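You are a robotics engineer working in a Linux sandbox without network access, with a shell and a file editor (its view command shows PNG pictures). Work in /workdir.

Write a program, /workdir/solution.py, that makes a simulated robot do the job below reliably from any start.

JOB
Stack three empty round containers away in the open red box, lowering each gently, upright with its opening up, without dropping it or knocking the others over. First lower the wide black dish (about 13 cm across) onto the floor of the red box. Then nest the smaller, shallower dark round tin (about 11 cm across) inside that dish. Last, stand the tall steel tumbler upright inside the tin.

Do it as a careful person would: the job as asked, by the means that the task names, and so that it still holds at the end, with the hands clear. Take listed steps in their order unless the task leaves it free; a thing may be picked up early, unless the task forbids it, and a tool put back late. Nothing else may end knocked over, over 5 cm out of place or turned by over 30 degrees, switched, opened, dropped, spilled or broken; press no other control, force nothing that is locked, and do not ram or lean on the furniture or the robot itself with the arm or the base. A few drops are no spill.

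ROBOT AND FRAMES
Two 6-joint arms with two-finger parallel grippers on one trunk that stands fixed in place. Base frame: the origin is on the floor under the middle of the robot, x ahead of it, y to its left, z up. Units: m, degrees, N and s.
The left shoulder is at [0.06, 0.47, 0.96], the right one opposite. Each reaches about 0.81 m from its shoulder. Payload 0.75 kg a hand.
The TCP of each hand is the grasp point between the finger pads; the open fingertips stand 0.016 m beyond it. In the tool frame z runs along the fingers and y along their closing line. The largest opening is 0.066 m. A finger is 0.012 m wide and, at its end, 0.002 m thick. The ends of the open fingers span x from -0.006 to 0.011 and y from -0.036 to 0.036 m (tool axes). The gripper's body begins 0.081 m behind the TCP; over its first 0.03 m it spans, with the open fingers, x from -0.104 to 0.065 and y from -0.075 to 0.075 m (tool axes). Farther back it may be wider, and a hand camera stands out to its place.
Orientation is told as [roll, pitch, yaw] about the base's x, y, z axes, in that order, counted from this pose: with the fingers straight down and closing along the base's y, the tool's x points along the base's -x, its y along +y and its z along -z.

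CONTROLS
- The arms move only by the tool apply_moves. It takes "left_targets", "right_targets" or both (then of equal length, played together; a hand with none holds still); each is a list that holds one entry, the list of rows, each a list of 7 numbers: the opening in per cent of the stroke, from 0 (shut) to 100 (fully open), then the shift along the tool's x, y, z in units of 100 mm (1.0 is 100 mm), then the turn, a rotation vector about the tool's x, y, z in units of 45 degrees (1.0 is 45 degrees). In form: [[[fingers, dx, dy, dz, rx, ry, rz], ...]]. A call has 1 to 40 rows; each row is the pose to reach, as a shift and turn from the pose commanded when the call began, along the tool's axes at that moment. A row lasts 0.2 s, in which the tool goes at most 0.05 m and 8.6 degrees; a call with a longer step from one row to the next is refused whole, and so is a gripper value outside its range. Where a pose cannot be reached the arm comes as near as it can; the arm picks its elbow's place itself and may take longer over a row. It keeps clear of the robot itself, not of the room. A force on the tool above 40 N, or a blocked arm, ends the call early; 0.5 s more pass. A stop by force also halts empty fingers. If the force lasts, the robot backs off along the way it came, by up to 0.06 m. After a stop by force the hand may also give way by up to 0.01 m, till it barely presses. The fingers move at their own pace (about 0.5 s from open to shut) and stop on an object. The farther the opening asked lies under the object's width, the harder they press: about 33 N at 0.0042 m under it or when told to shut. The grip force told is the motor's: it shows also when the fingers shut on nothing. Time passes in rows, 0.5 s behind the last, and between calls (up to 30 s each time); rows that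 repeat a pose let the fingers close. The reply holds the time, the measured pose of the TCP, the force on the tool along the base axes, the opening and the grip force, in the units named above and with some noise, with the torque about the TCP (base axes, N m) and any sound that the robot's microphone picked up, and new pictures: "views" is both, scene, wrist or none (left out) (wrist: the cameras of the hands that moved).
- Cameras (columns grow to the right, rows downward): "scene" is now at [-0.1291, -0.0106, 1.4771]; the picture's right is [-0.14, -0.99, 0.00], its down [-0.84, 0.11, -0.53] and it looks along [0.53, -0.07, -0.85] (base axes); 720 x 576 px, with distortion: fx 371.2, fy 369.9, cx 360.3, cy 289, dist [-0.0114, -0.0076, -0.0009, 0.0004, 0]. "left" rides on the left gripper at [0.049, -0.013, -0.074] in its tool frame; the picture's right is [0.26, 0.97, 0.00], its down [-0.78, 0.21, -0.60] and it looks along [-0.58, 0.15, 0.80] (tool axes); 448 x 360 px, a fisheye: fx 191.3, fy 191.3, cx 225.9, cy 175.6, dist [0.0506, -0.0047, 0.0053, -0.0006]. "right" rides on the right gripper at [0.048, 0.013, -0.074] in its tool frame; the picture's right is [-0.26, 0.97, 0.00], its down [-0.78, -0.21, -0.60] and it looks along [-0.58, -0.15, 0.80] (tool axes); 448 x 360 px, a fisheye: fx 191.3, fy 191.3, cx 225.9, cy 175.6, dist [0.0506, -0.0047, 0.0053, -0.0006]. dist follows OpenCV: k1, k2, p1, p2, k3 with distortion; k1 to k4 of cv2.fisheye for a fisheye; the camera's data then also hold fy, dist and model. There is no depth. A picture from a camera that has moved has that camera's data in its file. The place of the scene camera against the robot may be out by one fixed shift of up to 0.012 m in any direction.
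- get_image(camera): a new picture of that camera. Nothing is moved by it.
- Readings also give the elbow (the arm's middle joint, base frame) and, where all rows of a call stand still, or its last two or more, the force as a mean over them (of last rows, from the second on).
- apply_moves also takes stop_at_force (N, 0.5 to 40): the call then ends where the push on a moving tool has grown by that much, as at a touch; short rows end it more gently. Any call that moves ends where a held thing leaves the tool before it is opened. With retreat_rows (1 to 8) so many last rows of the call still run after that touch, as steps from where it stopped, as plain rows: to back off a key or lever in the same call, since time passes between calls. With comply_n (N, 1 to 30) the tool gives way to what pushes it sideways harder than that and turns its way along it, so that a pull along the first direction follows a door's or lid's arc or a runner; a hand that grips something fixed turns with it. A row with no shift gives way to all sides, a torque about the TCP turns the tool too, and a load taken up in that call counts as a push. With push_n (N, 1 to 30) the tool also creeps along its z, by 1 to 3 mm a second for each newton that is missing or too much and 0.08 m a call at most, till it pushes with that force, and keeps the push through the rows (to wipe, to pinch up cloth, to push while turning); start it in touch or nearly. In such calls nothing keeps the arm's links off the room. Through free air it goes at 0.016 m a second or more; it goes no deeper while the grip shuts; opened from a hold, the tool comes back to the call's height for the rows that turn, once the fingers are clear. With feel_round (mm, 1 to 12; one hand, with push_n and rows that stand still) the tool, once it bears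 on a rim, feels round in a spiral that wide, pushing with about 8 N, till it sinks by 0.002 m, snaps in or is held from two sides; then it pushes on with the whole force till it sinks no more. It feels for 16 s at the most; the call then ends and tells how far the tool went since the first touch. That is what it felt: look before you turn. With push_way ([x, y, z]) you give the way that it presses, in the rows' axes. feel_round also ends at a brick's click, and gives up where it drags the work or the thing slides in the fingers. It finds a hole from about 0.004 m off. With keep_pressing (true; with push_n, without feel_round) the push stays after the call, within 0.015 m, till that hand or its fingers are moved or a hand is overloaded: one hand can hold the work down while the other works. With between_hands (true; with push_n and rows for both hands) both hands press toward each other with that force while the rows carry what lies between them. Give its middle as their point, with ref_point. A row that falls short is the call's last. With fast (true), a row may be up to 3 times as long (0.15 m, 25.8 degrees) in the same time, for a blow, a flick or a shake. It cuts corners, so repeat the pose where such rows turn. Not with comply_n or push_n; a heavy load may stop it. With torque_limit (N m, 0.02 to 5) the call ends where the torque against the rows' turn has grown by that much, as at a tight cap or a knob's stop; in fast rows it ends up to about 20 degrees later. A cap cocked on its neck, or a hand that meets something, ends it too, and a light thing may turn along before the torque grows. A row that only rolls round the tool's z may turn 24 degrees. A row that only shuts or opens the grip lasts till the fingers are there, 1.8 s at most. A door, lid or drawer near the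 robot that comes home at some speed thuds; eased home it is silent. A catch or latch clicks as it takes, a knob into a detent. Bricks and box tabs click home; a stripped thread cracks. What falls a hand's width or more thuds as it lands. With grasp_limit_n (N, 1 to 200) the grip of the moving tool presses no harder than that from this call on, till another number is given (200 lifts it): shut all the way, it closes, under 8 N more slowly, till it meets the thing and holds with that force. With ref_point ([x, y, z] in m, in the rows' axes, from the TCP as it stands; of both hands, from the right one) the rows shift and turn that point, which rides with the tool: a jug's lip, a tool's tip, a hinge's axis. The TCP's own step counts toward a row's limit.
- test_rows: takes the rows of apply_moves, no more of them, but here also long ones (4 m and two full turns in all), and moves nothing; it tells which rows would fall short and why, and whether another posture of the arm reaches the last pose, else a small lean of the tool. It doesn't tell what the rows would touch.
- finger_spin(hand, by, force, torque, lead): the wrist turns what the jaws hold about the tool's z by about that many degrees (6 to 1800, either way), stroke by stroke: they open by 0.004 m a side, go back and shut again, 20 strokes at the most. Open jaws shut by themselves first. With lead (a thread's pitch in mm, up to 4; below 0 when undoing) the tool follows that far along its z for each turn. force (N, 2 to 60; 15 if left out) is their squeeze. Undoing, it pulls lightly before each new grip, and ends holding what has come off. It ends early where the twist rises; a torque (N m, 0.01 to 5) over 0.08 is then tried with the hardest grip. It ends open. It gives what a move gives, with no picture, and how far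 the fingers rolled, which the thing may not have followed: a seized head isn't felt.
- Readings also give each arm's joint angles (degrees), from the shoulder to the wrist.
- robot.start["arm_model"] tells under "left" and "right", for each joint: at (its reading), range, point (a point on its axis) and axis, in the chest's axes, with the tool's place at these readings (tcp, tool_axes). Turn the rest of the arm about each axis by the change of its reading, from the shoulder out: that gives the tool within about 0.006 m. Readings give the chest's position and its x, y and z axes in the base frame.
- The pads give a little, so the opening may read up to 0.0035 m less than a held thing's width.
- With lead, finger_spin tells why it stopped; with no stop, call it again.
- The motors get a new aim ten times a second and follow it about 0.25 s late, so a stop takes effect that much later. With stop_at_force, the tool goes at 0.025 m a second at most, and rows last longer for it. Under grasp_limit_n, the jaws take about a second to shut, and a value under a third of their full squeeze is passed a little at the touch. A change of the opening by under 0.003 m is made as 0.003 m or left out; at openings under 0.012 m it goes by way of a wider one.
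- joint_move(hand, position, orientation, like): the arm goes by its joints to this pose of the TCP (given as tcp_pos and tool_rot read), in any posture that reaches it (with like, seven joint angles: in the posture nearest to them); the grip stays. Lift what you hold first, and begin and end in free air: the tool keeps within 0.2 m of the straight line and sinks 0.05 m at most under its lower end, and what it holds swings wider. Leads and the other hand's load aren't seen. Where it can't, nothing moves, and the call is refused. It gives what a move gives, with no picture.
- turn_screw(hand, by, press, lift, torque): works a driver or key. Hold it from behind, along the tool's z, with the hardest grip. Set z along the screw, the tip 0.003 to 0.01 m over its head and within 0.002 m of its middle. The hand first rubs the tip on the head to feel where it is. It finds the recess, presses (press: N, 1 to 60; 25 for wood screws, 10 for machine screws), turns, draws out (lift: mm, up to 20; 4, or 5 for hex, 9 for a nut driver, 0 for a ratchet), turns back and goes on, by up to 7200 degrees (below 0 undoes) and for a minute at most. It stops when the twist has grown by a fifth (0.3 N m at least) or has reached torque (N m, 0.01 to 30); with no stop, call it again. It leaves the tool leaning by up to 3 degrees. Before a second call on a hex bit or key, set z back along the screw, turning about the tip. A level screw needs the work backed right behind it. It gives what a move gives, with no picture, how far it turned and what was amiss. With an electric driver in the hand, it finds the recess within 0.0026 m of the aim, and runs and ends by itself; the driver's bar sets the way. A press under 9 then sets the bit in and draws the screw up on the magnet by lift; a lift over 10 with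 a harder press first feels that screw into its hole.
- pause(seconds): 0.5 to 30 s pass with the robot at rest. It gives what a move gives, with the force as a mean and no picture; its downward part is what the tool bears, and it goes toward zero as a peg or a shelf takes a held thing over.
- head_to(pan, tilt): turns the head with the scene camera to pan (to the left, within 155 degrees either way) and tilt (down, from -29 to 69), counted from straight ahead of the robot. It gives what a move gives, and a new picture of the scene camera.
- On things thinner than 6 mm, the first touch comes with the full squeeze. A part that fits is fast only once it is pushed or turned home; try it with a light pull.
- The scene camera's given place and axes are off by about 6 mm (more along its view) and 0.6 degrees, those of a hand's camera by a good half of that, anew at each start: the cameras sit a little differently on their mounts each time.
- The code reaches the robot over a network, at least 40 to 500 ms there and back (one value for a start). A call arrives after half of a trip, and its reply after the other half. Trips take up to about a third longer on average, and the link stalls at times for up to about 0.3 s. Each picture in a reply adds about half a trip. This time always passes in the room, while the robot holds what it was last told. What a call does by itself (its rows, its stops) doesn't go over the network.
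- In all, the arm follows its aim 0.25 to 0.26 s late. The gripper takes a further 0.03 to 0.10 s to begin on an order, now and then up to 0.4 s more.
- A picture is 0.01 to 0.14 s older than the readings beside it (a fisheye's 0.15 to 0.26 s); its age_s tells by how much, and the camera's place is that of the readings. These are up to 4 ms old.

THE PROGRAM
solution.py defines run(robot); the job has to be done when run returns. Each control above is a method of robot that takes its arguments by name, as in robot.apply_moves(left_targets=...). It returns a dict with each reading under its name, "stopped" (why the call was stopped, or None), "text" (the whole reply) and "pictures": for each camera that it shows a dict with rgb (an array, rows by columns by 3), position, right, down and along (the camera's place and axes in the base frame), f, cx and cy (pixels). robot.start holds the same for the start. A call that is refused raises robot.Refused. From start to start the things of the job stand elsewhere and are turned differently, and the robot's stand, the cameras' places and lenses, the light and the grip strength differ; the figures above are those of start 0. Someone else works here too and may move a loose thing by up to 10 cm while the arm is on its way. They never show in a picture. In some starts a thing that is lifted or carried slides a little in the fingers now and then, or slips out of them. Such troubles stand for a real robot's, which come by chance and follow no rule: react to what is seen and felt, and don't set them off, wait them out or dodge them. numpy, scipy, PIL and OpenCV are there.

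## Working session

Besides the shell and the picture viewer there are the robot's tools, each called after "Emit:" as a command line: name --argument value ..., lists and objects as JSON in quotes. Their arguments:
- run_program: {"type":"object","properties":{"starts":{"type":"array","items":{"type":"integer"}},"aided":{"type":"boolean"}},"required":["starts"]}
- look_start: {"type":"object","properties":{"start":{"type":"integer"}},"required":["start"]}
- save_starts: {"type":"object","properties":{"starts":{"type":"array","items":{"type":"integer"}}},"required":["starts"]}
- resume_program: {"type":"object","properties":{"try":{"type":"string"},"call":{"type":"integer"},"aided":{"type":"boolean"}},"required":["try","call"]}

Start 0 reads:
time_s: 0.0
left_tcp_pos: [0.2864, 0.0462, 1.0601]
left_tool_rot: [0.7, 0.3, -0.1]
left_force: [-0.4, 0.8, 0.6]
left_ft_torque: [-0.04, 0.03, 0.02]
left_grip_width: 0.0661
left_finger_force: 0.1
left_joint angles: [61.9, 27.0, 0.0, 51.6, 0.0, 102.2, 61.8]
left_elbow: [0.1489, 0.3032, 1.2]
right_tcp_pos: [0.287, -0.2081, 1.149]
right_tool_rot: [-0.3, 0.3, 0.1]
right_force: [-0.7, -0.1, -1.0]
right_ft_torque: [0.05, 0.02, 0.01]
right_grip_width: 0.0661
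right_finger_force: 0.1
right_joint angles: [49.0, 0.5, 0.0, 72.2, 0.1, 107.8, 49.0]
right_elbow: [0.1009, -0.4231, 1.2599]
chest position: [0.0001, -0.0, 0.96]
chest axes: [[1.0, 0.0, 0.0], [0.0, 1.0, 0.0], [0.0, 0.0, 1.0]]
head pan, tilt: [-7.8, 57.8]
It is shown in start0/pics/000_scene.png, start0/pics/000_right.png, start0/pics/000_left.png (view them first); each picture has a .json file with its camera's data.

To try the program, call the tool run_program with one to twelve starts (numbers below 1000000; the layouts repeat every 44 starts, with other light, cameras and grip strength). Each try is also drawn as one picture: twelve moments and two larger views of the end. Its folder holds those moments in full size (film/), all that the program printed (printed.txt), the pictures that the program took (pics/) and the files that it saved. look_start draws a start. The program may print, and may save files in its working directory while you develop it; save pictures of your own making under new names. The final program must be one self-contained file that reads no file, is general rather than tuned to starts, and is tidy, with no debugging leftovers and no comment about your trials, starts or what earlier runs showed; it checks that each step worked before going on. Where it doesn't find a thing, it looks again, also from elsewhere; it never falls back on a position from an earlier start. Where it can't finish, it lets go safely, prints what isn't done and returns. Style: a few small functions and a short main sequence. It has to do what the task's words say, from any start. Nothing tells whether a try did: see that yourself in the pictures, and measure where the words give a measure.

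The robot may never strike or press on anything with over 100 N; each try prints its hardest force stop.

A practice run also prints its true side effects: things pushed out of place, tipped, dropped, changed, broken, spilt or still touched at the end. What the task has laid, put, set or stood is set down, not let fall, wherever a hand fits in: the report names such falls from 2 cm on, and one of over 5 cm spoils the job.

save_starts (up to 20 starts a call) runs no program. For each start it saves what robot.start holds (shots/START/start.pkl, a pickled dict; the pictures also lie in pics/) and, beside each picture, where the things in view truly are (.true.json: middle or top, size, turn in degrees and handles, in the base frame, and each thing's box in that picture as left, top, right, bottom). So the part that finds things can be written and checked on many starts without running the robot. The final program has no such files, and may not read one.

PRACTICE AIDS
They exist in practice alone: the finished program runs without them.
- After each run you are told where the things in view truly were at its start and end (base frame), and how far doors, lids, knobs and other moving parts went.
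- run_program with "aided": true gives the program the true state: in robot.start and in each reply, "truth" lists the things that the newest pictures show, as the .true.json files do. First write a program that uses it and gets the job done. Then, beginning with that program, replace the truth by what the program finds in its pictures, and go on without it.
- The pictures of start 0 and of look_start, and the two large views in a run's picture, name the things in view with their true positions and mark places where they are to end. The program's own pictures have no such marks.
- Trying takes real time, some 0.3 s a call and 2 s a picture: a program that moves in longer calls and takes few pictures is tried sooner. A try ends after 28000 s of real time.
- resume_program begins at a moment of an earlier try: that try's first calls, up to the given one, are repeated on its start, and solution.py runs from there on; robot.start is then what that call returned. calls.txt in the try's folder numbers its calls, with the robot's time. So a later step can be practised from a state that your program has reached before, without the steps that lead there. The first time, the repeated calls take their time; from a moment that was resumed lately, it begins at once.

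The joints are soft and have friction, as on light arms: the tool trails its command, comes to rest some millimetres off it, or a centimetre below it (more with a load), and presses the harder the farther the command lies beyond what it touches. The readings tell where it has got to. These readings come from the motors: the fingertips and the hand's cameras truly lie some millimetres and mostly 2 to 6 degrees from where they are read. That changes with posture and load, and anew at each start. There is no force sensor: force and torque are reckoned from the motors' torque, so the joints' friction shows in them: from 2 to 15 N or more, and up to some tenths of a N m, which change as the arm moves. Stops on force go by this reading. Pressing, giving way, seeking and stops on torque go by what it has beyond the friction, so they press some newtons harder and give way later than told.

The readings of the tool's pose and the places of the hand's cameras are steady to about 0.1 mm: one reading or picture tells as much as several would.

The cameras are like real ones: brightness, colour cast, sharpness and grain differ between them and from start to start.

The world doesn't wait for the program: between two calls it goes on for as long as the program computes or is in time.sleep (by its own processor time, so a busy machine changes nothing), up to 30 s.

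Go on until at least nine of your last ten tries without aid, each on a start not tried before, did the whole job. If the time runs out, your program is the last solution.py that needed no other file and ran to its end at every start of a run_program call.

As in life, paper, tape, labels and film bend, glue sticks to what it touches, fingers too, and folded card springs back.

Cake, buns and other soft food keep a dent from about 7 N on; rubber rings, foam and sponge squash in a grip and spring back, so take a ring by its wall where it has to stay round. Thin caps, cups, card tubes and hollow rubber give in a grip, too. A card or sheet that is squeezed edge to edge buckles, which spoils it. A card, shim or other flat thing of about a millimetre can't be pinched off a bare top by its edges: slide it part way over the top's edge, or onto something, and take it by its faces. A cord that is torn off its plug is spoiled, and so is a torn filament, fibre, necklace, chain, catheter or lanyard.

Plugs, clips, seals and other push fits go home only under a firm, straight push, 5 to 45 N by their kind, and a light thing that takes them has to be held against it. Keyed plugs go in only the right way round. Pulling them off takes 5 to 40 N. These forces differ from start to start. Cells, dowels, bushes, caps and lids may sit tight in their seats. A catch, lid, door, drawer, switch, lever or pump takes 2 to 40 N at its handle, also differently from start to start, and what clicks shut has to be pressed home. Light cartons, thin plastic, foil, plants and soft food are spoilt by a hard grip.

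```bash
cd /workdir; ls -laR . | head -50; cat start0/pics/*.json; nproc; free -g; python3 -c "import cv2, scipy, numpy; print(cv2.__version__, scipy.__version__, numpy.__version__)"
```

```text
.:
total 16
drwxr-xr-x  4 agent agent 4096 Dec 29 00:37 .
drwxr-xr-x 22 root  root  4096 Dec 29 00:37 ..
drwxr-xr-x  2 agent agent 4096 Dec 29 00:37 pics
drwxr-xr-x  3 agent agent 4096 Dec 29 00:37 start0

./pics:
total 8
drwxr-xr-x 2 agent agent 4096 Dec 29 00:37 .
drwxr-xr-x 4 agent agent 4096 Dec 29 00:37 ..

./start0:
total 12
drwxr-xr-x 3 agent agent 4096 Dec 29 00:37 .
drwxr-xr-x 4 agent agent 4096 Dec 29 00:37 ..
drwxr-xr-x 2 agent agent 4096 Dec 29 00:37 pics

./start0/pics:
total 920
drwxr-xr-x 2 agent agent   4096 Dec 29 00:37 .
drwxr-xr-x 3 agent agent   4096 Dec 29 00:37 ..
-rw-r--r-- 1 agent agent    274 Jan  1  1970 000_left.json
-rw-r--r-- 1 agent agent 216277 Jan  1  1970 000_left.png
-rw-r--r-- 1 agent agent    276 Jan  1  1970 000_right.json
-rw-r--r-- 1 agent agent 207239 Jan  1  1970 000_right.png
-rw-r--r-- 1 agent agent    279 Jan  1  1970 000_scene.json
-rw-r--r-- 1 agent agent 494635 Jan  1  1970 000_scene.png
{"position": [0.2376, 0.0325, 1.1348], "right": [-0.2543, 0.967, 0.0134], "down": [0.7795, 0.1966, 0.5946], "along": [0.5724, 0.1617, -0.8039], "f": 191.3, "cx": 225.9, "cy": 175.6, "fy": 191.3, "dist": [0.0506, -0.0047, 0.0053, -0.0006], "model": "fisheye", "age_s": 0.233}{"position": [0.2384, -0.1952, 1.2235], "right": [0.2549, 0.9669, -0.0068], "down": [0.7794, -0.2013, 0.5933], "along": [0.5723, -0.1565, -0.805], "f": 191.3, "cx": 225.9, "cy": 175.6, "fy": 191.3, "dist": [0.0506, -0.0047, 0.0053, -0.0006], "model": "fisheye", "age_s": 0.18}{"position": [-0.1291, -0.0106, 1.4771], "right": [-0.1352, -0.9908, 0.0], "down": [-0.8384, 0.1144, -0.5329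], "along": [0.528, -0.072, -0.8462], "f": 371.2, "cx": 360.3, "cy": 289.0, "fy": 369.9, "dist": [-0.0114, -0.0076, -0.0009, 0.0004, 0], "model": "radial", "age_s": 0.084}2
               total        used        free      shared  buff/cache   available
Mem:               3           0           3           0           0           3
Swap:              0           0           0
4.12.0 1.16.1 2.3.5
```

View /workdir/start0/pics/000_scene.png

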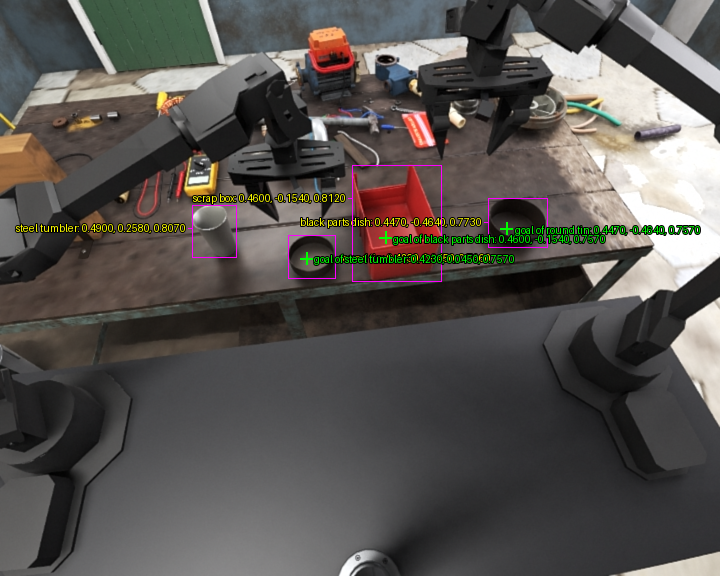

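View /workdir/start0/pics/000_right.png

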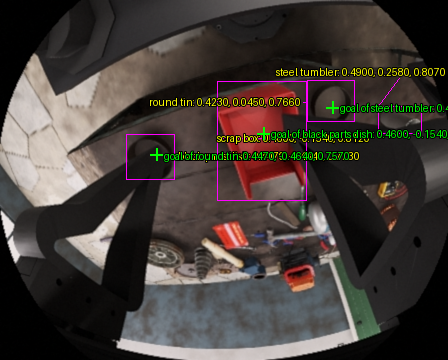

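View /workdir/start0/pics/000_left.png

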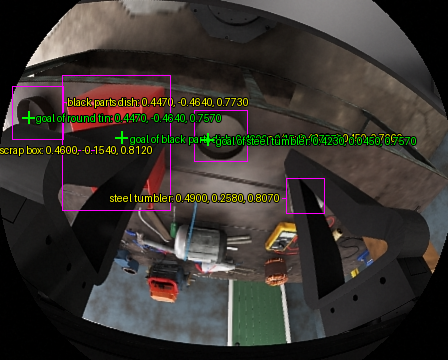

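Emit:
save_starts --starts '[0,1,2,3,4,5,6,7,8,9,10,11,12,13,14,15,16,17,18,19]'

```text
shots/0: start.pkl, pics/000_scene.true.json, pics/000_right.true.json, pics/000_left.true.json
shots/1: start.pkl, pics/000_scene.true.json, pics/000_right.true.json, pics/000_left.true.json
shots/2: start.pkl, pics/000_scene.true.json, pics/000_right.true.json, pics/000_left.true.json
shots/3: start.pkl, pics/000_scene.true.json, pics/000_right.true.json, pics/000_left.true.json
shots/4: start.pkl, pics/000_scene.true.json, pics/000_right.true.json, pics/000_left.true.json
shots/5: start.pkl, pics/000_scene.true.json, pics/000_right.true.json, pics/000_left.true.json
shots/6: start.pkl, pics/000_scene.true.json, pics/000_right.true.json, pics/000_left.true.json
shots/7: start.pkl, pics/000_scene.true.json, pics/000_right.true.json, pics/000_left.true.json
shots/8: start.pkl, pics/000_scene.true.json, pics/000_right.true.json, pics/000_left.true.json
shots/9: start.pkl, pics/000_scene.true.json, pics/000_right.true.json, pics/000_left.true.json
shots/10: start.pkl, pics/000_scene.true.json, pics/000_right.true.json, pics/000_left.true.json
shots/11: start.pkl, pics/000_scene.true.json, pics/000_right.true.json, pics/000_left.true.json
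shots/12: start.pkl, pics/000_scene.true.json, pics/000_right.true.json, pics/000_left.true.json
shots/13: start.pkl, pics/000_scene.true.json, pics/000_right.true.json, pics/000_left.true.json
shots/14: start.pkl, pics/000_scene.true.json, pics/000_right.true.json, pics/000_left.true.json
shots/15: start.pkl, pics/000_scene.true.json, pics/000_right.true.json, pics/000_left.true.json
shots/16: start.pkl, pics/000_scene.true.json, pics/000_right.true.json, pics/000_left.true.json
shots/17: start.pkl, pics/000_scene.true.json, pics/000_right.true.json, pics/000_left.true.json
shots/18: start.pkl, pics/000_scene.true.json, pics/000_right.true.json, pics/000_left.true.json
shots/19: start.pkl, pics/000_scene.true.json, pics/000_right.true.json, pics/000_left.true.json
```

```bash
cd /workdir; ls shots/0 shots/0/pics; cat shots/0/pics/000_scene.true.json; echo; python3 -c "
import pickle
d=pickle.load(open('shots/0/start.pkl','rb'))
for k,v in d.items():
    if k=='pictures':
        for c,p in v.items(): print(c,{a:(b if a!='rgb' else b.shape) for a,b in p.items()})
    else: print(k,':',v)
"
```

```text
shots/0:
pics
start.pkl

shots/0/pics:
000_left.json
000_left.png
000_left.true.json
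000_right.json
000_right.png
000_right.true.json
000_scene.json
000_scene.png
000_scene.true.json
{"time_s": 0.0, "things": [{"name": "black parts dish", "centre": [0.447, -0.464, 0.773], "size": [0.136, 0.133, 0.046], "yaw": 55.0, "tilt": 0, "foot_top_z": [0.75, 0.796], "box": [488, 198, 547, 247]}, {"name": "scrap box", "centre": [0.46, -0.154, 0.812], "size": [0.15, 0.235, 0.125], "yaw": 93.0, "tilt": 0, "foot_top_z": [0.75, 0.875], "handles": [[0.574, -0.148, 0.815]], "box": [352, 165, 441, 281]}, {"name": "round tin", "centre": [0.423, 0.045, 0.766], "size": [0.108, 0.108, 0.032], "yaw": 24.0, "tilt": 0, "foot_top_z": [0.75, 0.782], "box": [288, 235, 335, 278]}, {"name": "steel tumbler", "centre": [0.49, 0.258, 0.807], "size": [0.076, 0.074, 0.114], "yaw": -177.0, "tilt": 0, "foot_top_z": [0.75, 0.864], "box": [192, 205, 236, 257]}]}
stopped : None
text : time_s: 0.0
left_tcp_pos: [0.2864, 0.0462, 1.0601]
left_tool_rot: [0.7, 0.3, -0.1]
left_force: [-0.4, 0.8, 0.6]
left_ft_torque: [-0.04, 0.03, 0.02]
left_grip_width: 0.0661
left_finger_force: 0.1
left_joint angles: [61.9, 27.0, 0.0, 51.6, 0.0, 102.2, 61.8]
left_elbow: [0.1489, 0.3032, 1.2]
right_tcp_pos: [0.287, -0.2081, 1.149]
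right_tool_rot: [-0.3, 0.3, 0.1]
right_force: [-0.7, -0.1, -1.0]
right_ft_torque: [0.05, 0.02, 0.01]
right_grip_width: 0.0661
right_finger_force: 0.1
right_joint angles: [49.0, 0.5, 0.0, 72.2, 0.1, 107.8, 49.0]
right_elbow: [0.1009, -0.4231, 1.2599]
chest position: [0.0001, -0.0, 0.96]
chest axes: [[1.0, 0.0, 0.0], [0.0, 1.0, 0.0], [0.0, 0.0, 1.0]]
head pan, tilt: [-7.8, 57.8]
time_s : 0.0
left_tcp_pos : [0.2864, 0.0462, 1.0601]
left_tool_rot : [0.7, 0.3, -0.1]
left_force : [-0.4, 0.8, 0.6]
left_ft_torque : [-0.04, 0.03, 0.02]
left_grip_width : 0.0661
left_finger_force : 0.1
left_joint angles : [61.9, 27.0, 0.0, 51.6, 0.0, 102.2, 61.8]
left_elbow : [0.1489, 0.3032, 1.2]
right_tcp_pos : [0.287, -0.2081, 1.149]
right_tool_rot : [-0.3, 0.3, 0.1]
right_force : [-0.7, -0.1, -1.0]
right_ft_torque : [0.05, 0.02, 0.01]
right_grip_width : 0.0661
right_finger_force : 0.1
right_joint angles : [49.0, 0.5, 0.0, 72.2, 0.1, 107.8, 49.0]
right_elbow : [0.1009, -0.4231, 1.2599]
chest position : [0.0001, -0.0, 0.96]
chest axes : [[1.0, 0.0, 0.0], [0.0, 1.0, 0.0], [0.0, 0.0, 1.0]]
head pan, tilt : [-7.8, 57.8]
scene {'position': array([-0.1291, -0.0106,  1.4771]), 'right': array([-0.1352, -0.9908,  0.    ]), 'down': array([-0.8384,  0.1144, -0.5329]), 'along': array([ 0.528 , -0.072 , -0.8462]), 'f': 371.2, 'cx': 360.3, 'cy': 289.0, 'fy': 369.9, 'dist': array([-0.0114, -0.0076, -0.0009,  0.0004,  0.    ]), 'model': 'radial', 'age_s': 0.084, 'rgb': (576, 720, 3)}
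right {'position': array([ 0.2384, -0.1952,  1.2235]), 'right': array([ 0.2549,  0.9669, -0.0068]), 'down': array([ 0.7794, -0.2013,  0.5933]), 'along': array([ 0.5723, -0.1565, -0.805 ]), 'f': 191.3, 'cx': 225.9, 'cy': 175.6, 'fy': 191.3, 'dist': array([ 0.0506, -0.0047,  0.0053, -0.0006]), 'model': 'fisheye', 'age_s': 0.18, 'rgb': (360, 448, 3)}
left {'position': array([0.2376, 0.0325, 1.1348]), 'right': array([-0.2543,  0.967 ,  0.0134]), 'down': array([0.7795, 0.1966, 0.5946]), 'along': array([ 0.5724,  0.1617, -0.8039]), 'f': 191.3, 'cx': 225.9, 'cy': 175.6, 'fy': 191.3, 'dist': array([ 0.0506, -0.0047,  0.0053, -0.0006]), 'model': 'fisheye', 'age_s': 0.233, 'rgb': (360, 448, 3)}
arm_model : {'left': {'at': [61.9, 26.98, 0.0, 51.57, 0.03, 102.23, 61.77], 'range': [[-175.0, 175.0], [-104.0, 70.0], [0.0, 0.0], [2.0, 178.0], [-175.0, 175.0], [-105.0, 126.0], [-175.0, 175.0]], 'point': [[0.06, 0.47, -0.048], [0.06, 0.47, 0.0], [0.06, 0.47, 0.0], [0.1491, 0.3031, 0.2403], [0.2414, 0.1302, 0.2801], [0.2876, 0.0438, 0.2999], [0.2869, 0.045, 0.1952]], 'axis': [[0.0, 0.0, -1.0], [0.8821, 0.471, 0.0], [0.0, 0.0, 0.0], [0.8821, 0.471, 0.0], [-0.4616, 0.8646, -0.1986], [0.8822, 0.4709, -0.0005], [0.0068, -0.0118, 0.9999]], 'slides': [False, False, False, False, False, False, False], 'tcp': [0.2863, 0.0461, 0.1002], 'tool_axes': [[-1.0, 0.0016, 0.006], [0.0017, 0.9999, 0.0118], [-0.006, 0.0118, -0.9999]]}, 'right': {'at': [49.05, 0.46, 0.0, 72.22, 0.07, 107.83, 48.96], 'range': [[-175.0, 175.0], [-104.0, 70.0], [0.0, 0.0], [2.0, 178.0], [-175.0, 175.0], [-105.0, 126.0], [-175.0, 175.0]], 'point': [[0.06, -0.47, -0.0481], [0.06, -0.47, 0.0], [0.06, -0.47, 0.0], [0.1006, -0.4232, 0.2995], [0.2258, -0.279, 0.359], [0.2883, -0.2069, 0.3888], [0.2876, -0.2075, 0.2841]], 'axis': [[0.0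, 0.0, 1.0], [-0.7553, 0.6554, 0.0], [0.0, 0.0, 0.0], [-0.7553, 0.6554, 0.0], [0.6257, 0.721, 0.2977], [-0.7555, 0.6551, 0.0012], [-0.0068, -0.006, -1.0]], 'slides': [False, False, False, False, False, False, False], 'tcp': [0.287, -0.2081, 0.1891], 'tool_axes': [[-1.0, -0.0011, 0.006], [-0.0012, 1.0, -0.006], [-0.006, -0.006, -1.0]]}}
```

Emit:
save_starts --starts '[20,21,22,23,24,25,26,27,28,29,30,31,32,33,34,35,36,37,38,39]'

```text
shots/20: start.pkl, pics/000_scene.true.json, pics/000_right.true.json, pics/000_left.true.json
shots/21: start.pkl, pics/000_scene.true.json, pics/000_right.true.json, pics/000_left.true.json
shots/22: start.pkl, pics/000_scene.true.json, pics/000_right.true.json, pics/000_left.true.json
shots/23: start.pkl, pics/000_scene.true.json, pics/000_right.true.json, pics/000_left.true.json
shots/24: start.pkl, pics/000_scene.true.json, pics/000_right.true.json, pics/000_left.true.json
shots/25: start.pkl, pics/000_scene.true.json, pics/000_right.true.json, pics/000_left.true.json
shots/26: start.pkl, pics/000_scene.true.json, pics/000_right.true.json, pics/000_left.true.json
shots/27: start.pkl, pics/000_scene.true.json, pics/000_right.true.json, pics/000_left.true.json
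shots/28: start.pkl, pics/000_scene.true.json, pics/000_right.true.json, pics/000_left.true.json
shots/29: start.pkl, pics/000_scene.true.json, pics/000_right.true.json, pics/000_left.true.json
shots/30: start.pkl, pics/000_scene.true.json, pics/000_right.true.json, pics/000_left.true.json
shots/31: start.pkl, pics/000_scene.true.json, pics/000_right.true.json, pics/000_left.true.json
shots/32: start.pkl, pics/000_scene.true.json, pics/000_right.true.json, pics/000_left.true.json
shots/33: start.pkl, pics/000_scene.true.json, pics/000_right.true.json, pics/000_left.true.json
shots/34: start.pkl, pics/000_scene.true.json, pics/000_right.true.json, pics/000_left.true.json
shots/35: start.pkl, pics/000_scene.true.json, pics/000_right.true.json, pics/000_left.true.json
shots/36: start.pkl, pics/000_scene.true.json, pics/000_right.true.json, pics/000_left.true.json
shots/37: start.pkl, pics/000_scene.true.json, pics/000_right.true.json, pics/000_left.true.json
shots/38: start.pkl, pics/000_scene.true.json, pics/000_right.true.json, pics/000_left.true.json
shots/39: start.pkl, pics/000_scene.true.json, pics/000_right.true.json, pics/000_left.true.json
```

Emit:
save_starts --starts '[40,41,42,43,44,45,46,47,88,89]'

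```text
shots/40: start.pkl, pics/000_scene.true.json, pics/000_right.true.json, pics/000_left.true.json
shots/41: start.pkl, pics/000_scene.true.json, pics/000_right.true.json, pics/000_left.true.json
shots/42: start.pkl, pics/000_scene.true.json, pics/000_right.true.json, pics/000_left.true.json
shots/43: start.pkl, pics/000_scene.true.json, pics/000_right.true.json, pics/000_left.true.json
shots/44: start.pkl, pics/000_scene.true.json, pics/000_right.true.json, pics/000_left.true.json
shots/45: start.pkl, pics/000_scene.true.json, pics/000_right.true.json, pics/000_left.true.json
shots/46: start.pkl, pics/000_scene.true.json, pics/000_right.true.json, pics/000_left.true.json
shots/47: start.pkl, pics/000_scene.true.json, pics/000_right.true.json, pics/000_left.true.json
shots/88: start.pkl, pics/000_scene.true.json, pics/000_right.true.json, pics/000_left.true.json
shots/89: start.pkl, pics/000_scene.true.json, pics/000_right.true.json, pics/000_left.true.json
```

```bash
cd /workdir; python3 -c "
import pickle,json
import numpy as np
for s in list(range(48))+[88,89]:
    d=pickle.load(open(f'shots/{s}/start.pkl','rb'))
    t={}
    for c in ['left','right','scene']:
        for x in json.load(open(f'shots/{s}/pics/000_{c}.true.json'))['things']: t[x['name']]=x
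    print(s, 'head',d['head pan, tilt'], 'L',np.round(d['left_tcp_pos'],2),'R',np.round(d['right_tcp_pos'],2), 'chest', d['chest position'], np.round(d['pictures']['scene']['position'],3))
    print('    ', ' | '.join(f\"{n.split()[-1]} {x['centre']} y{x['yaw']:.0f}\" for n,x in sorted(t.items())))
    if s<6: print('    ', [(x['size'],x['foot_top_z']) for n,x in sorted(t.items())])
"
```

```text
0 head [-7.8, 57.8] L [0.29 0.05 1.06] R [ 0.29 -0.21  1.15] chest [0.0001, -0.0, 0.96] [-0.129 -0.011  1.477]
     dish [0.447, -0.464, 0.773] y55 | tin [0.423, 0.045, 0.766] y24 | box [0.46, -0.154, 0.812] y93 | tumbler [0.49, 0.258, 0.807] y-177
     [([0.136, 0.133, 0.046], [0.75, 0.796]), ([0.108, 0.108, 0.032], [0.75, 0.782]), ([0.15, 0.235, 0.125], [0.75, 0.875]), ([0.076, 0.074, 0.114], [0.75, 0.864])]
1 head [-7.3, 49.1] L [0.28 0.06 1.06] R [ 0.29 -0.21  1.15] chest [0.0, 0.0, 0.96] [-0.118 -0.012  1.49 ]
     dish [0.419, -0.46, 0.773] y75 | tin [0.465, 0.038, 0.766] y-101 | box [0.398, -0.195, 0.812] y139 | tumbler [0.422, 0.152, 0.807] y178
     [([0.136, 0.133, 0.046], [0.75, 0.796]), ([0.108, 0.108, 0.032], [0.75, 0.782]), ([0.15, 0.235, 0.125], [0.75, 0.875]), ([0.076, 0.074, 0.114], [0.75, 0.864])]
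2 head [-6.5, 49.1] L [0.32 0.16 1.06] R [ 0.27 -0.1   1.06] chest [-0.0001, -0.0002, 0.9598] [-0.118 -0.01   1.49 ]
     dish [0.571, -0.357, 0.773] y-123 | tin [0.423, 0.153, 0.766] y161 | box [0.471, -0.097, 0.812] y-81 | tumbler [0.55, 0.314, 0.807] y-134
     [([0.136, 0.133, 0.046], [0.75, 0.796]), ([0.108, 0.108, 0.032], [0.75, 0.782]), ([0.15, 0.235, 0.125], [0.75, 0.875]), ([0.076, 0.074, 0.114], [0.75, 0.864])]
3 head [6.2, 50.2] L [0.28 0.21 1.13] R [ 0.29 -0.05  1.06] chest [0.0, -0.0002, 0.96] [-0.119  0.01   1.488]
     dish [0.46, -0.235, 0.773] y81 | tin [0.431, 0.148, 0.766] y179 | box [0.43, -0.01, 0.812] y90 | tumbler [0.419, 0.35, 0.807] y146
     [([0.136, 0.133, 0.046], [0.75, 0.796]), ([0.108, 0.108, 0.032], [0.75, 0.782]), ([0.15, 0.235, 0.125], [0.75, 0.875]), ([0.076, 0.074, 0.114], [0.75, 0.864])]
4 head [3.9, 47.2] L [0.32 0.27 1.11] R [ 0.29 -0.04  1.06] chest [-0.0001, -0.0001, 0.9601] [-0.116  0.006  1.493]
     dish [0.371, -0.184, 0.773] y-140 | tin [0.421, 0.283, 0.766] y-95 | box [0.425, 0.071, 0.812] y-85 | tumbler [0.382, 0.408, 0.807] y157
     [([0.136, 0.133, 0.046], [0.75, 0.796]), ([0.108, 0.108, 0.032], [0.75, 0.782]), ([0.15, 0.235, 0.125], [0.75, 0.875]), ([0.076, 0.074, 0.114], [0.75, 0.864])]
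5 head [-6.9, 44.6] L [0.28 0.08 1.1 ] R [ 0.26 -0.13  1.11] chest [0.0, -0.0001, 0.9599] [-0.113 -0.011  1.497]
     dish [0.443, -0.304, 0.773] y-79 | tin [0.519, 0.046, 0.766] y8 | box [0.422, -0.122, 0.812] y88 | tumbler [0.383, 0.183, 0.807] y91
     [([0.136, 0.133, 0.046], [0.75, 0.796]), ([0.108, 0.108, 0.032], [0.75, 0.782]), ([0.15, 0.235, 0.125], [0.75, 0.875]), ([0.076, 0.074, 0.114], [0.75, 0.864])]
6 head [-14.2, 57.4] L [0.27 0.12 1.08] R [ 0.26 -0.12  1.11] chest [0.0, -0.0, 0.9599] [-0.13  -0.02   1.478]
     dish [0.514, -0.373, 0.773] y-123 | tin [0.367, 0.086, 0.766] y-7 | box [0.479, -0.107, 0.812] y86 | tumbler [0.365, 0.228, 0.807] y-152
7 head [-10.2, 57.8] L [0.29 0.02 1.06] R [ 0.34 -0.32  1.12] chest [-0.0001, 0.0, 0.96] [-0.13  -0.014  1.477]
     dish [0.365, -0.474, 0.773] y69 | tin [0.352, 0.025, 0.766] y-65 | box [0.401, -0.231, 0.812] y66 | tumbler [0.42, 0.186, 0.807] y30
8 head [2.9, 59.2] L [0.36 0.21 1.06] R [ 0.28 -0.06  1.09] chest [0.0, 0.0, 0.96] [-0.13   0.004  1.475]
     dish [0.526, -0.293, 0.773] y176 | tin [0.386, 0.229, 0.766] y-50 | box [0.405, 0.029, 0.812] y-104 | tumbler [0.498, 0.381, 0.807] y32
9 head [0.9, 50.0] L [0.3  0.18 1.09] R [ 0.32 -0.14  1.06] chest [0.0001, -0.0002, 0.9598] [-1.180e-01  1.000e-03  1.488e+00]
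     dish [0.427, -0.336, 0.773] y-120 | tin [0.365, 0.128, 0.766] y11 | box [0.445, -0.096, 0.812] y-16 | tumbler [0.441, 0.38, 0.807] y4
10 head [-8.3, 44.1] L [0.28 0.08 1.09] R [ 0.27 -0.11  1.06] chest [0.0001, 0.0001, 0.9599] [-0.113 -0.014  1.498]
     dish [0.472, -0.302, 0.773] y41 | tin [0.399, 0.063, 0.766] y87 | box [0.43, -0.087, 0.812] y90 | tumbler [0.483, 0.259, 0.807] y54
11 head [-5.3, 44.1] L [0.29 0.01 1.06] R [ 0.41 -0.38  1.09] chest [-0.0001, 0.0001, 0.96] [-0.112 -0.009  1.498]
     dish [0.548, -0.441, 0.773] y-177 | tin [0.455, -0.095, 0.766] y-73 | box [0.452, -0.262, 0.812] y-89 | tumbler [0.381, 0.123, 0.807] y-127
12 head [11.8, 53.3] L [0.33 0.26 1.12] R [ 0.28 -0.06  1.06] chest [-0.0001, -0.0001, 0.9601] [-0.124  0.017  1.483]
     dish [0.439, -0.184, 0.773] y122 | tin [0.416, 0.297, 0.766] y-180 | box [0.47, 0.064, 0.812] y132 | tumbler [0.569, 0.334, 0.807] y31
13 head [7.0, 46.4] L [0.26 0.13 1.12] R [ 0.28 -0.09  1.06] chest [0.0001, 0.0002, 0.9602] [-0.115  0.011  1.494]
     dish [0.415, -0.231, 0.773] y-134 | tin [0.362, 0.225, 0.766] y114 | box [0.397, 0.003, 0.812] y82 | tumbler [0.55, 0.248, 0.807] y-52
14 head [-1.0, 40.7] L [0.27 0.11 1.12] R [ 0.31 -0.17  1.06] chest [0.0002, 0.0001, 0.9599] [-0.109 -0.002  1.504]
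     dish [0.56, -0.386, 0.773] y-82 | tin [0.422, 0.109, 0.766] y78 | box [0.472, -0.116, 0.812] y-133 | tumbler [0.571, 0.247, 0.807] y-81
15 head [-6.1, 58.0] L [0.27 0.09 1.11] R [ 0.26 -0.13  1.12] chest [-0.0, -0.0001, 0.9601] [-0.129 -0.008  1.477]
     dish [0.489, -0.38, 0.773] y167 | tin [0.365, 0.155, 0.766] y10 | box [0.487, -0.119, 0.812] y-80 | tumbler [0.514, 0.187, 0.807] y14
16 head [-13.2, 53.7] L [0.32 0.14 1.06] R [ 0.32 -0.16  1.06] chest [-0.0002, 0.0001, 0.96] [-0.125 -0.019  1.483]
     dish [0.447, -0.386, 0.773] y-1 | tin [0.493, 0.152, 0.766] y0 | box [0.506, -0.17, 0.812] y0 | tumbler [0.484, 0.28, 0.807] y-120
17 head [-6.7, 52.9] L [0.31 0.17 1.09] R [ 0.27 -0.1   1.1 ] chest [0.0, -0.0, 0.9599] [-0.123 -0.01   1.484]
     dish [0.387, -0.308, 0.773] y-28 | tin [0.406, 0.235, 0.766] y164 | box [0.416, -0.014, 0.812] y77 | tumbler [0.533, 0.259, 0.807] y179
18 head [-14.7, 55.3] L [0.29 0.05 1.06] R [ 0.31 -0.16  1.06] chest [0.0001, -0.0001, 0.9599] [-0.128 -0.021  1.481]
     dish [0.607, -0.408, 0.773] y-128 | tin [0.486, 0.064, 0.766] y-104 | box [0.518, -0.198, 0.812] y86 | tumbler [0.597, 0.194, 0.807] y-7
19 head [0.9, 51.4] L [0.3  0.18 1.13] R [ 0.28 -0.08  1.09] chest [0.0001, -0.0001, 0.9599] [-1.200e-01  1.000e-03  1.486e+00]
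     dish [0.503, -0.342, 0.773] y-148 | tin [0.372, 0.158, 0.766] y10 | box [0.438, -0.038, 0.812] y179 | tumbler [0.36, 0.298, 0.807] y-172
20 head [4.1, 46.9] L [0.3  0.29 1.15] R [ 0.29 -0.03  1.06] chest [0.0, 0.0002, 0.9598] [-0.115  0.006  1.493]
     dish [0.363, -0.247, 0.773] y-94 | tin [0.421, 0.244, 0.766] y-126 | box [0.42, -0.001, 0.812] y119 | tumbler [0.479, 0.461, 0.807] y104
21 head [-21.1, 54.6] L [0.29 0.03 1.06] R [ 0.41 -0.34  1.06] chest [0.0002, -0.0, 0.9601] [-0.13  -0.03   1.482]
     dish [0.439, -0.401, 0.773] y-144 | tin [0.398, 0.019, 0.766] y-88 | box [0.531, -0.211, 0.812] y91 | tumbler [0.593, 0.084, 0.807] y92
22 head [2.6, 45.1] L [0.31 0.17 1.06] R [ 0.33 -0.14  1.06] chest [-0.0, 0.0, 0.9601] [-0.113  0.004  1.496]
     dish [0.484, -0.372, 0.773] y171 | tin [0.41, 0.235, 0.766] y73 | box [0.501, -0.046, 0.812] y90 | tumbler [0.495, 0.381, 0.807] y6
23 head [8.2, 54.0] L [0.29 0.21 1.14] R [ 0.28 -0.06  1.09] chest [-0.0, 0.0001, 0.9602] [-0.124  0.012  1.482]
     dish [0.399, -0.214, 0.773] y48 | tin [0.372, 0.27, 0.766] y-91 | box [0.421, 0.056, 0.812] y119 | tumbler [0.488, 0.254, 0.807] y-179
24 head [-3.0, 54.2] L [0.4  0.47 1.04] R [ 0.28 -0.22  1.16] chest [0.0002, -0.0001, 0.9601] [-0.124 -0.004  1.482]
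     dish [0.516, -0.549, 0.773] y-49 | tin [0.457, -0.03, 0.766] y-109 | capacitor [0.718, 0.502, 0.766] y180 | box [0.451, -0.276, 0.812] y-53 | tumbler [0.482, 0.181, 0.807] y-154
25 head [8.0, 59.4] L [0.27 0.1  1.1 ] R [ 0.32 -0.15  1.06] chest [0.0001, 0.0, 0.96] [-0.131  0.011  1.475]
     dish [0.416, -0.323, 0.773] y-94 | tin [0.577, 0.123, 0.766] y-102 | box [0.437, -0.091, 0.812] y161 | tumbler [0.436, 0.337, 0.807] y-85
26 head [7.0, 48.2] L [0.35 0.23 1.06] R [ 0.29 -0.05  1.06] chest [0.0, -0.0001, 0.9599] [-0.117  0.011  1.491]
     dish [0.506, -0.239, 0.773] y-112 | tin [0.469, 0.164, 0.766] y-92 | box [0.454, -0.004, 0.812] y-97 | tumbler [0.5, 0.366, 0.807] y159
27 head [-21.1, 49.5] L [0.29 0.04 1.06] R [ 0.35 -0.23  1.09] chest [-0.0001, 0.0001, 0.9599] [-0.124 -0.032  1.489]
     dish [0.368, -0.419, 0.773] y-179 | tin [0.346, 0.136, 0.766] y4 | box [0.389, -0.142, 0.812] y-10 | tumbler [0.486, 0.079, 0.807] y-40
28 head [13.0, 48.4] L [0.32 0.27 1.13] R [ 0.29 -0.05  1.06] chest [0.0001, -0.0, 0.96] [-0.119  0.02   1.491]
     dish [0.439, -0.286, 0.773] y135 | tin [0.508, 0.233, 0.766] y90 | box [0.425, 0.004, 0.812] y48 | tumbler [0.373, 0.4, 0.807] y57
29 head [-9.0, 53.5] L [0.35 0.22 1.06] R [ 0.27 -0.1   1.06] chest [-0.0, -0.0003, 0.9601] [-0.124 -0.013  1.483]
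     dish [0.463, -0.25, 0.773] y100 | tin [0.378, 0.235, 0.766] y-17 | box [0.443, -0.061, 0.812] y-82 | tumbler [0.549, 0.255, 0.807] y-63
30 head [-7.8, 55.2] L [0.27 0.1  1.06] R [ 0.32 -0.15  1.06] chest [0.0001, 0.0, 0.9601] [-0.126 -0.011  1.481]
     dish [0.424, -0.393, 0.773] y-23 | tin [0.371, 0.121, 0.766] y-73 | box [0.366, -0.161, 0.812] y-7 | tumbler [0.514, 0.216, 0.807] y-170
31 head [-18.3, 56.3] L [0.29 0.03 1.06] R [ 0.31 -0.28  1.14] chest [0.0001, -0.0, 0.9601] [-0.13  -0.025  1.479]
     dish [0.547, -0.488, 0.773] y22 | tin [0.47, -0.074, 0.766] y-5 | box [0.488, -0.232, 0.812] y-87 | tumbler [0.519, 0.155, 0.807] y68
32 head [-20.9, 48.5] L [0.29 0.04 1.06] R [ 0.3  -0.3   1.15] chest [-0.0001, -0.0, 0.96] [-0.123 -0.032  1.491]
     dish [0.431, -0.46, 0.773] y-72 | tin [0.523, -0.032, 0.766] y-24 | box [0.571, -0.276, 0.812] y89 | tumbler [0.528, 0.147, 0.807] y-25
33 head [-17.2, 40.7] L [0.29 0.01 1.06] R [ 0.37 -0.34  1.12] chest [-0.0, 0.0001, 0.9601] [-0.113 -0.029  1.504]
     dish [0.482, -0.541, 0.773] y-167 | tin [0.352, -0.047, 0.766] y5 | box [0.507, -0.26, 0.812] y86 | tumbler [0.46, 0.129, 0.807] y168
34 head [-9.0, 53.4] L [0.33 0.14 1.06] R [ 0.33 -0.14  1.06] chest [0.0, 0.0001, 0.9601] [-0.124 -0.013  1.483]
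     dish [0.385, -0.317, 0.773] y-121 | tin [0.365, 0.219, 0.766] y-178 | box [0.398, -0.073, 0.812] y60 | tumbler [0.514, 0.165, 0.807] y157
35 head [11.3, 44.8] L [0.3  0.3  1.18] R [ 0.4  -0.47  1.04] chest [-0.0002, 0.0, 0.9599] [-0.115  0.018  1.497]
     dish [0.373, -0.206, 0.773] y27 | tin [0.39, 0.283, 0.766] y90 | box [0.411, 0.117, 0.812] y-79 | tumbler [0.407, 0.411, 0.807] y-131
36 head [-6.2, 56.7] L [0.27 0.1  1.06] R [ 0.27 -0.1   1.09] chest [-0.0002, -0.0001, 0.9601] [-0.127 -0.009  1.479]
     dish [0.378, -0.419, 0.773] y-50 | tin [0.363, 0.162, 0.766] y19 | box [0.542, -0.122, 0.812] y151 | tumbler [0.548, 0.332, 0.807] y88
37 head [10.0, 40.2] L [0.35 0.23 1.06] R [ 0.29 -0.04  1.06] chest [0.0, -0.0001, 0.9599] [-0.11   0.017  1.504]
     dish [0.474, -0.235, 0.773] y130 | tin [0.521, 0.228, 0.766] y97 | box [0.491, 0.062, 0.812] y96 | tumbler [0.503, 0.47, 0.807] y34
38 head [-4.4, 43.3] L [0.28 0.09 1.06] R [ 0.31 -0.17  1.06] chest [0.0, -0.0001, 0.9601] [-0.112 -0.008  1.499]
     dish [0.492, -0.405, 0.773] y-84 | tin [0.477, 0.117, 0.766] y-123 | box [0.479, -0.16, 0.812] y135 | tumbler [0.378, 0.344, 0.807] y171
39 head [6.8, 53.1] L [0.34 0.24 1.06] R [ 0.28 -0.06  1.06] chest [0.0001, 0.0002, 0.9601] [-0.123  0.01   1.484]
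     dish [0.515, -0.172, 0.773] y-118 | tin [0.474, 0.191, 0.766] y22 | box [0.439, 0.022, 0.812] y-92 | tumbler [0.451, 0.437, 0.807] y-5
40 head [-14.1, 57.1] L [0.28 0.07 1.08] R [ 0.32 -0.16  1.06] chest [0.0, -0.0, 0.9599] [-0.13  -0.019  1.478]
     dish [0.416, -0.376, 0.773] y-10 | tin [0.413, 0.206, 0.766] y98 | box [0.481, -0.157, 0.812] y-81 | tumbler [0.566, 0.16, 0.807] y163
41 head [-0.6, 55.4] L [0.27 0.1  1.06] R [ 0.27 -0.11  1.06] chest [0.0001, -0.0001, 0.96] [-1.25e-01 -1.00e-03  1.48e+00]
     dish [0.425, -0.392, 0.773] y179 | tin [0.362, 0.189, 0.766] y26 | box [0.358, -0.123, 0.812] y177 | tumbler [0.468, 0.398, 0.807] y-134
42 head [-11.9, 48.2] L [0.28 0.08 1.06] R [ 0.3  -0.19  1.09] chest [-0.0001, -0.0002, 0.96] [-0.118 -0.019  1.491]
     dish [0.49, -0.465, 0.773] y132 | tin [0.479, 0.078, 0.766] y6 | box [0.456, -0.201, 0.812] y122 | tumbler [0.434, 0.258, 0.807] y-92
43 head [4.5, 48.2] L [0.4  0.33 1.06] R [ 0.29 -0.03  1.06] chest [-0.0002, -0.0001, 0.96] [-0.117  0.007  1.491]Traceback (most recent call last):
  File "<string>", line 10, in <module>
    print('    ', ' | '.join(f"{n.split()[-1]} {x['centre']} y{x['yaw']:.0f}" for n,x in sorted(t.items())))
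                  ~~~~~~~~~~^^^^^^^^^^^^^^^^^^^^^^^^^^^^^^^^^^^^^^^^^^^^^^^^^^^^^^^^^^^^^^^^^^^^^^^^^^^^^^^
  File "<string>", line 10, in <genexpr>
    print('    ', ' | '.join(f"{n.split()[-1]} {x['centre']} y{x['yaw']:.0f}" for n,x in sorted(t.items())))
                                                               ~^^^^^^^
KeyError: 'yaw'
```

```bash
cd /workdir; mkdir -p view; python3 -c "
import cv2,numpy as np
for k in range(4):
    ims=[cv2.imread(f'shots/{s}/pics/000_scene.png')[:380] for s in range(k*6,k*6+6)]
    cv2.imwrite(f'view/m{k}.png',np.vstack([np.hstack(ims[i:i+2]) for i in (0,2,4)]))
"
```

```text
(no output)
```

View /workdir/view/m0.png

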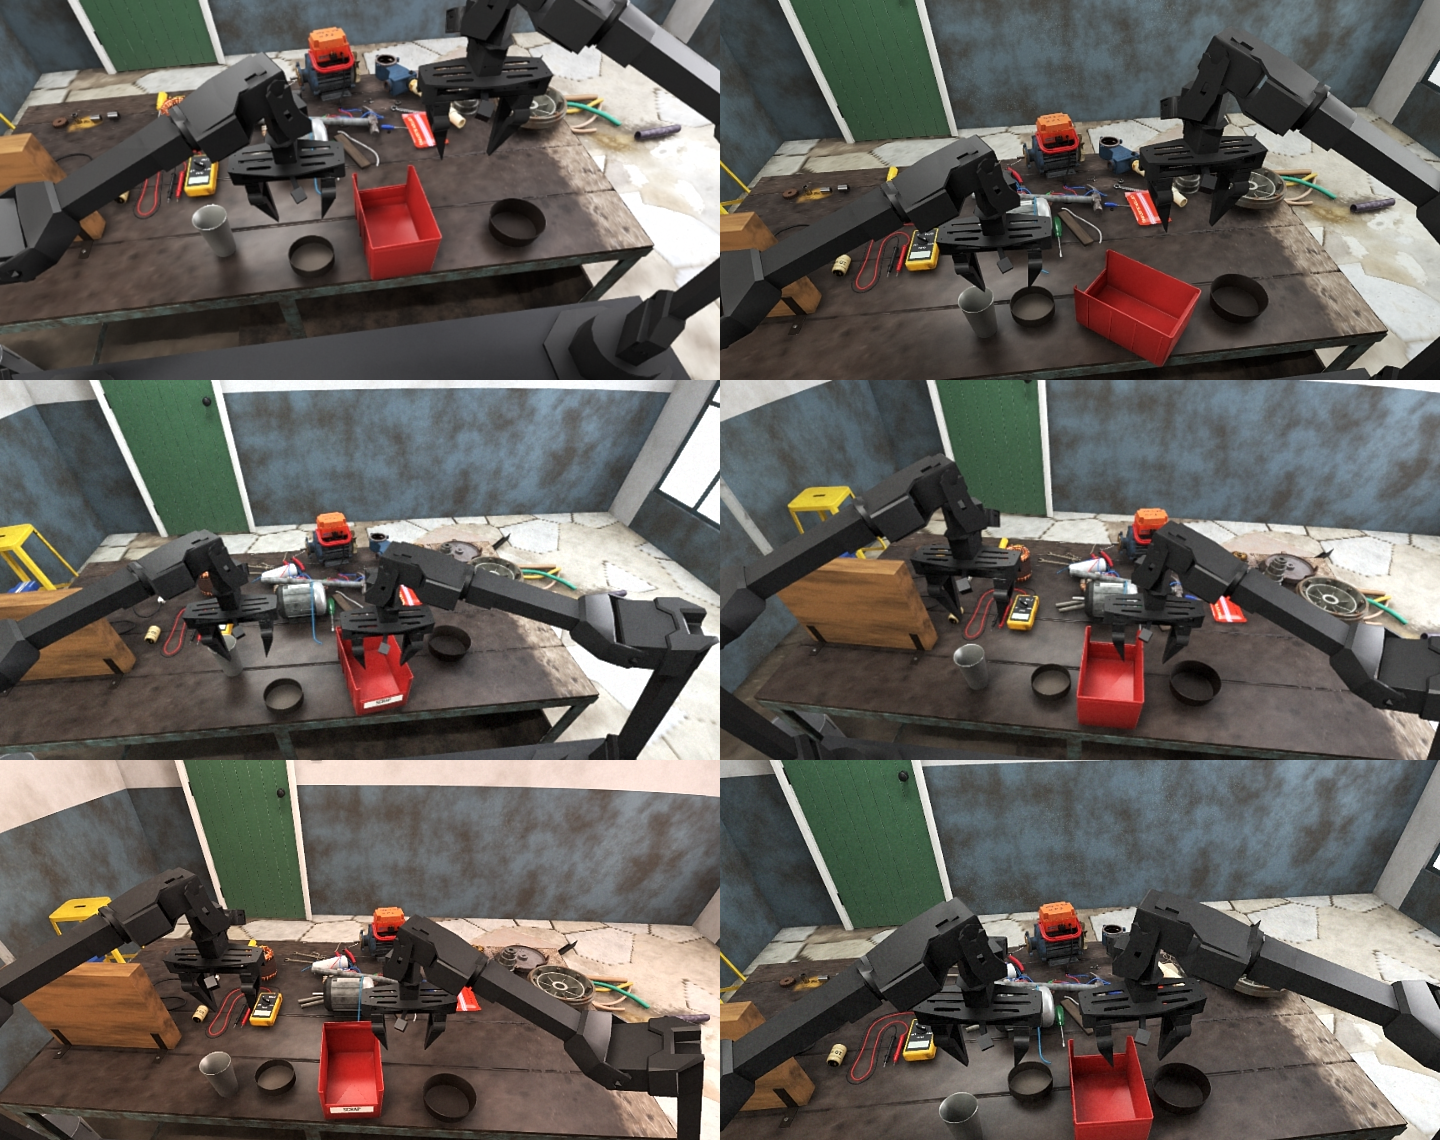

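```bash
cd /workdir; python3 -c "
import cv2,numpy as np,json
ims=[]
for s in [1,4,9,12,16,19]:
    t=[x for x in json.load(open(f'shots/{s}/pics/000_scene.true.json'))['things'] if x['name']=='scrap box'][0]
    l,tp,r,b=t['box']; cx,cy=(l+r)//2,(tp+b)//2
    im=cv2.imread(f'shots/{s}/pics/000_scene.png')[cy-75:cy+75,cx-85:cx+85]
    ims.append(cv2.resize(im,None,fx=3,fy=3,interpolation=cv2.INTER_CUBIC))
cv2.imwrite('view/a.png',np.vstack([np.hstack(ims[:3]),np.hstack(ims[3:])]))
"; cat shots/43/pics/*.true.json | head -c 1500; python3 -c "
import json
for s in [0,44,88,1,45,89]:
    print(s,[(x['name'][-4:],x['centre'],x.get('yaw')) for x in json.load(open(f'shots/{s}/pics/000_scene.true.json'))['things']])
"
```

```text
{"time_s": 0.0, "things": [{"name": "black parts dish", "centre": [0.426, -0.31, 0.773], "size": [0.136, 0.133, 0.046], "yaw": 17.0, "tilt": 0, "foot_top_z": [0.75, 0.796], "box": [3, 78, 9, 94]}, {"name": "scrap box", "centre": [0.375, 0.04, 0.812], "size": [0.15, 0.235, 0.125], "yaw": 7.0, "tilt": 0, "foot_top_z": [0.75, 0.875], "handles": [[0.39, -0.074, 0.815]], "box": [-2, -32, 162, 125]}, {"name": "round tin", "centre": [0.369, 0.274, 0.766], "size": [0.108, 0.108, 0.032], "yaw": 83.0, "tilt": 0, "foot_top_z": [0.75, 0.782], "box": [160, 28, 226, 92]}, {"name": "steel tumbler", "centre": [0.523, 0.378, 0.807], "size": [0.076, 0.074, 0.114], "yaw": -12.0, "tilt": 0, "foot_top_z": [0.75, 0.864], "box": [211, 130, 255, 185]}, {"name": "tester dial", "centre": [0.724, 0.335, 0.788], "handles": [[0.724, 0.335, 0.793]], "moves": "turns", "axis": [0.0, 0.0, -1.0], "pivot": [0.724, 0.335, 0.783], "now": 0.0, "shut_open": [0.0, 110.0], "box": [190, 206, 202, 216]}, {"name": "red test probe", "centre": [0.68, 0.398, 0.756], "size": [0.12, 0.014, 0.012], "yaw":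 180.0, "tilt": 0, "foot_top_z": [0.75, 0.762], "handles": [[0.695, 0.398, 0.756]], "box": [216, 184, 227, 211]}, {"name": "yellow tester", "centre": [0.71, 0.335, 0.766], "size": [0.076, 0.145, 0.032], "yaw": 90.0, "tilt": 0, "foot_top_z": [0.75, 0.782], "box": [180, 176, 216, 224]}, {"name": "black test probe", "centre": [0.68, 0.422, 0.756], "size": [0.12, 0.014, 0.012], "yaw": 180.0, "tilt": 0, "foot_top_z": [0.75, 0.7620 [('dish', [0.447, -0.464, 0.773], 55.0), (' box', [0.46, -0.154, 0.812], 93.0), (' tin', [0.423, 0.045, 0.766], 24.0), ('bler', [0.49, 0.258, 0.807], -177.0)]
44 [('dish', [0.447, -0.464, 0.773], 55.0), (' box', [0.46, -0.154, 0.812], 93.0), (' tin', [0.423, 0.045, 0.766], 24.0), ('bler', [0.49, 0.258, 0.807], -177.0)]
88 [('dish', [0.447, -0.464, 0.773], 55.0), (' box', [0.46, -0.154, 0.812], 93.0), (' tin', [0.423, 0.045, 0.766], 24.0), ('bler', [0.49, 0.258, 0.807], -177.0)]
1 [('dish', [0.419, -0.46, 0.773], 75.0), (' box', [0.398, -0.195, 0.812], 139.0), (' tin', [0.465, 0.038, 0.766], -101.0), ('bler', [0.422, 0.152, 0.807], 178.0)]
45 [('dish', [0.419, -0.46, 0.773], 75.0), (' box', [0.398, -0.195, 0.812], 139.0), (' tin', [0.465, 0.038, 0.766], -101.0), ('bler', [0.422, 0.152, 0.807], 178.0)]
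89 [('dish', [0.419, -0.46, 0.773], 75.0), (' box', [0.398, -0.195, 0.812], 139.0), (' tin', [0.465, 0.038, 0.766], -101.0), ('bler', [0.422, 0.152, 0.807], 178.0)]
```

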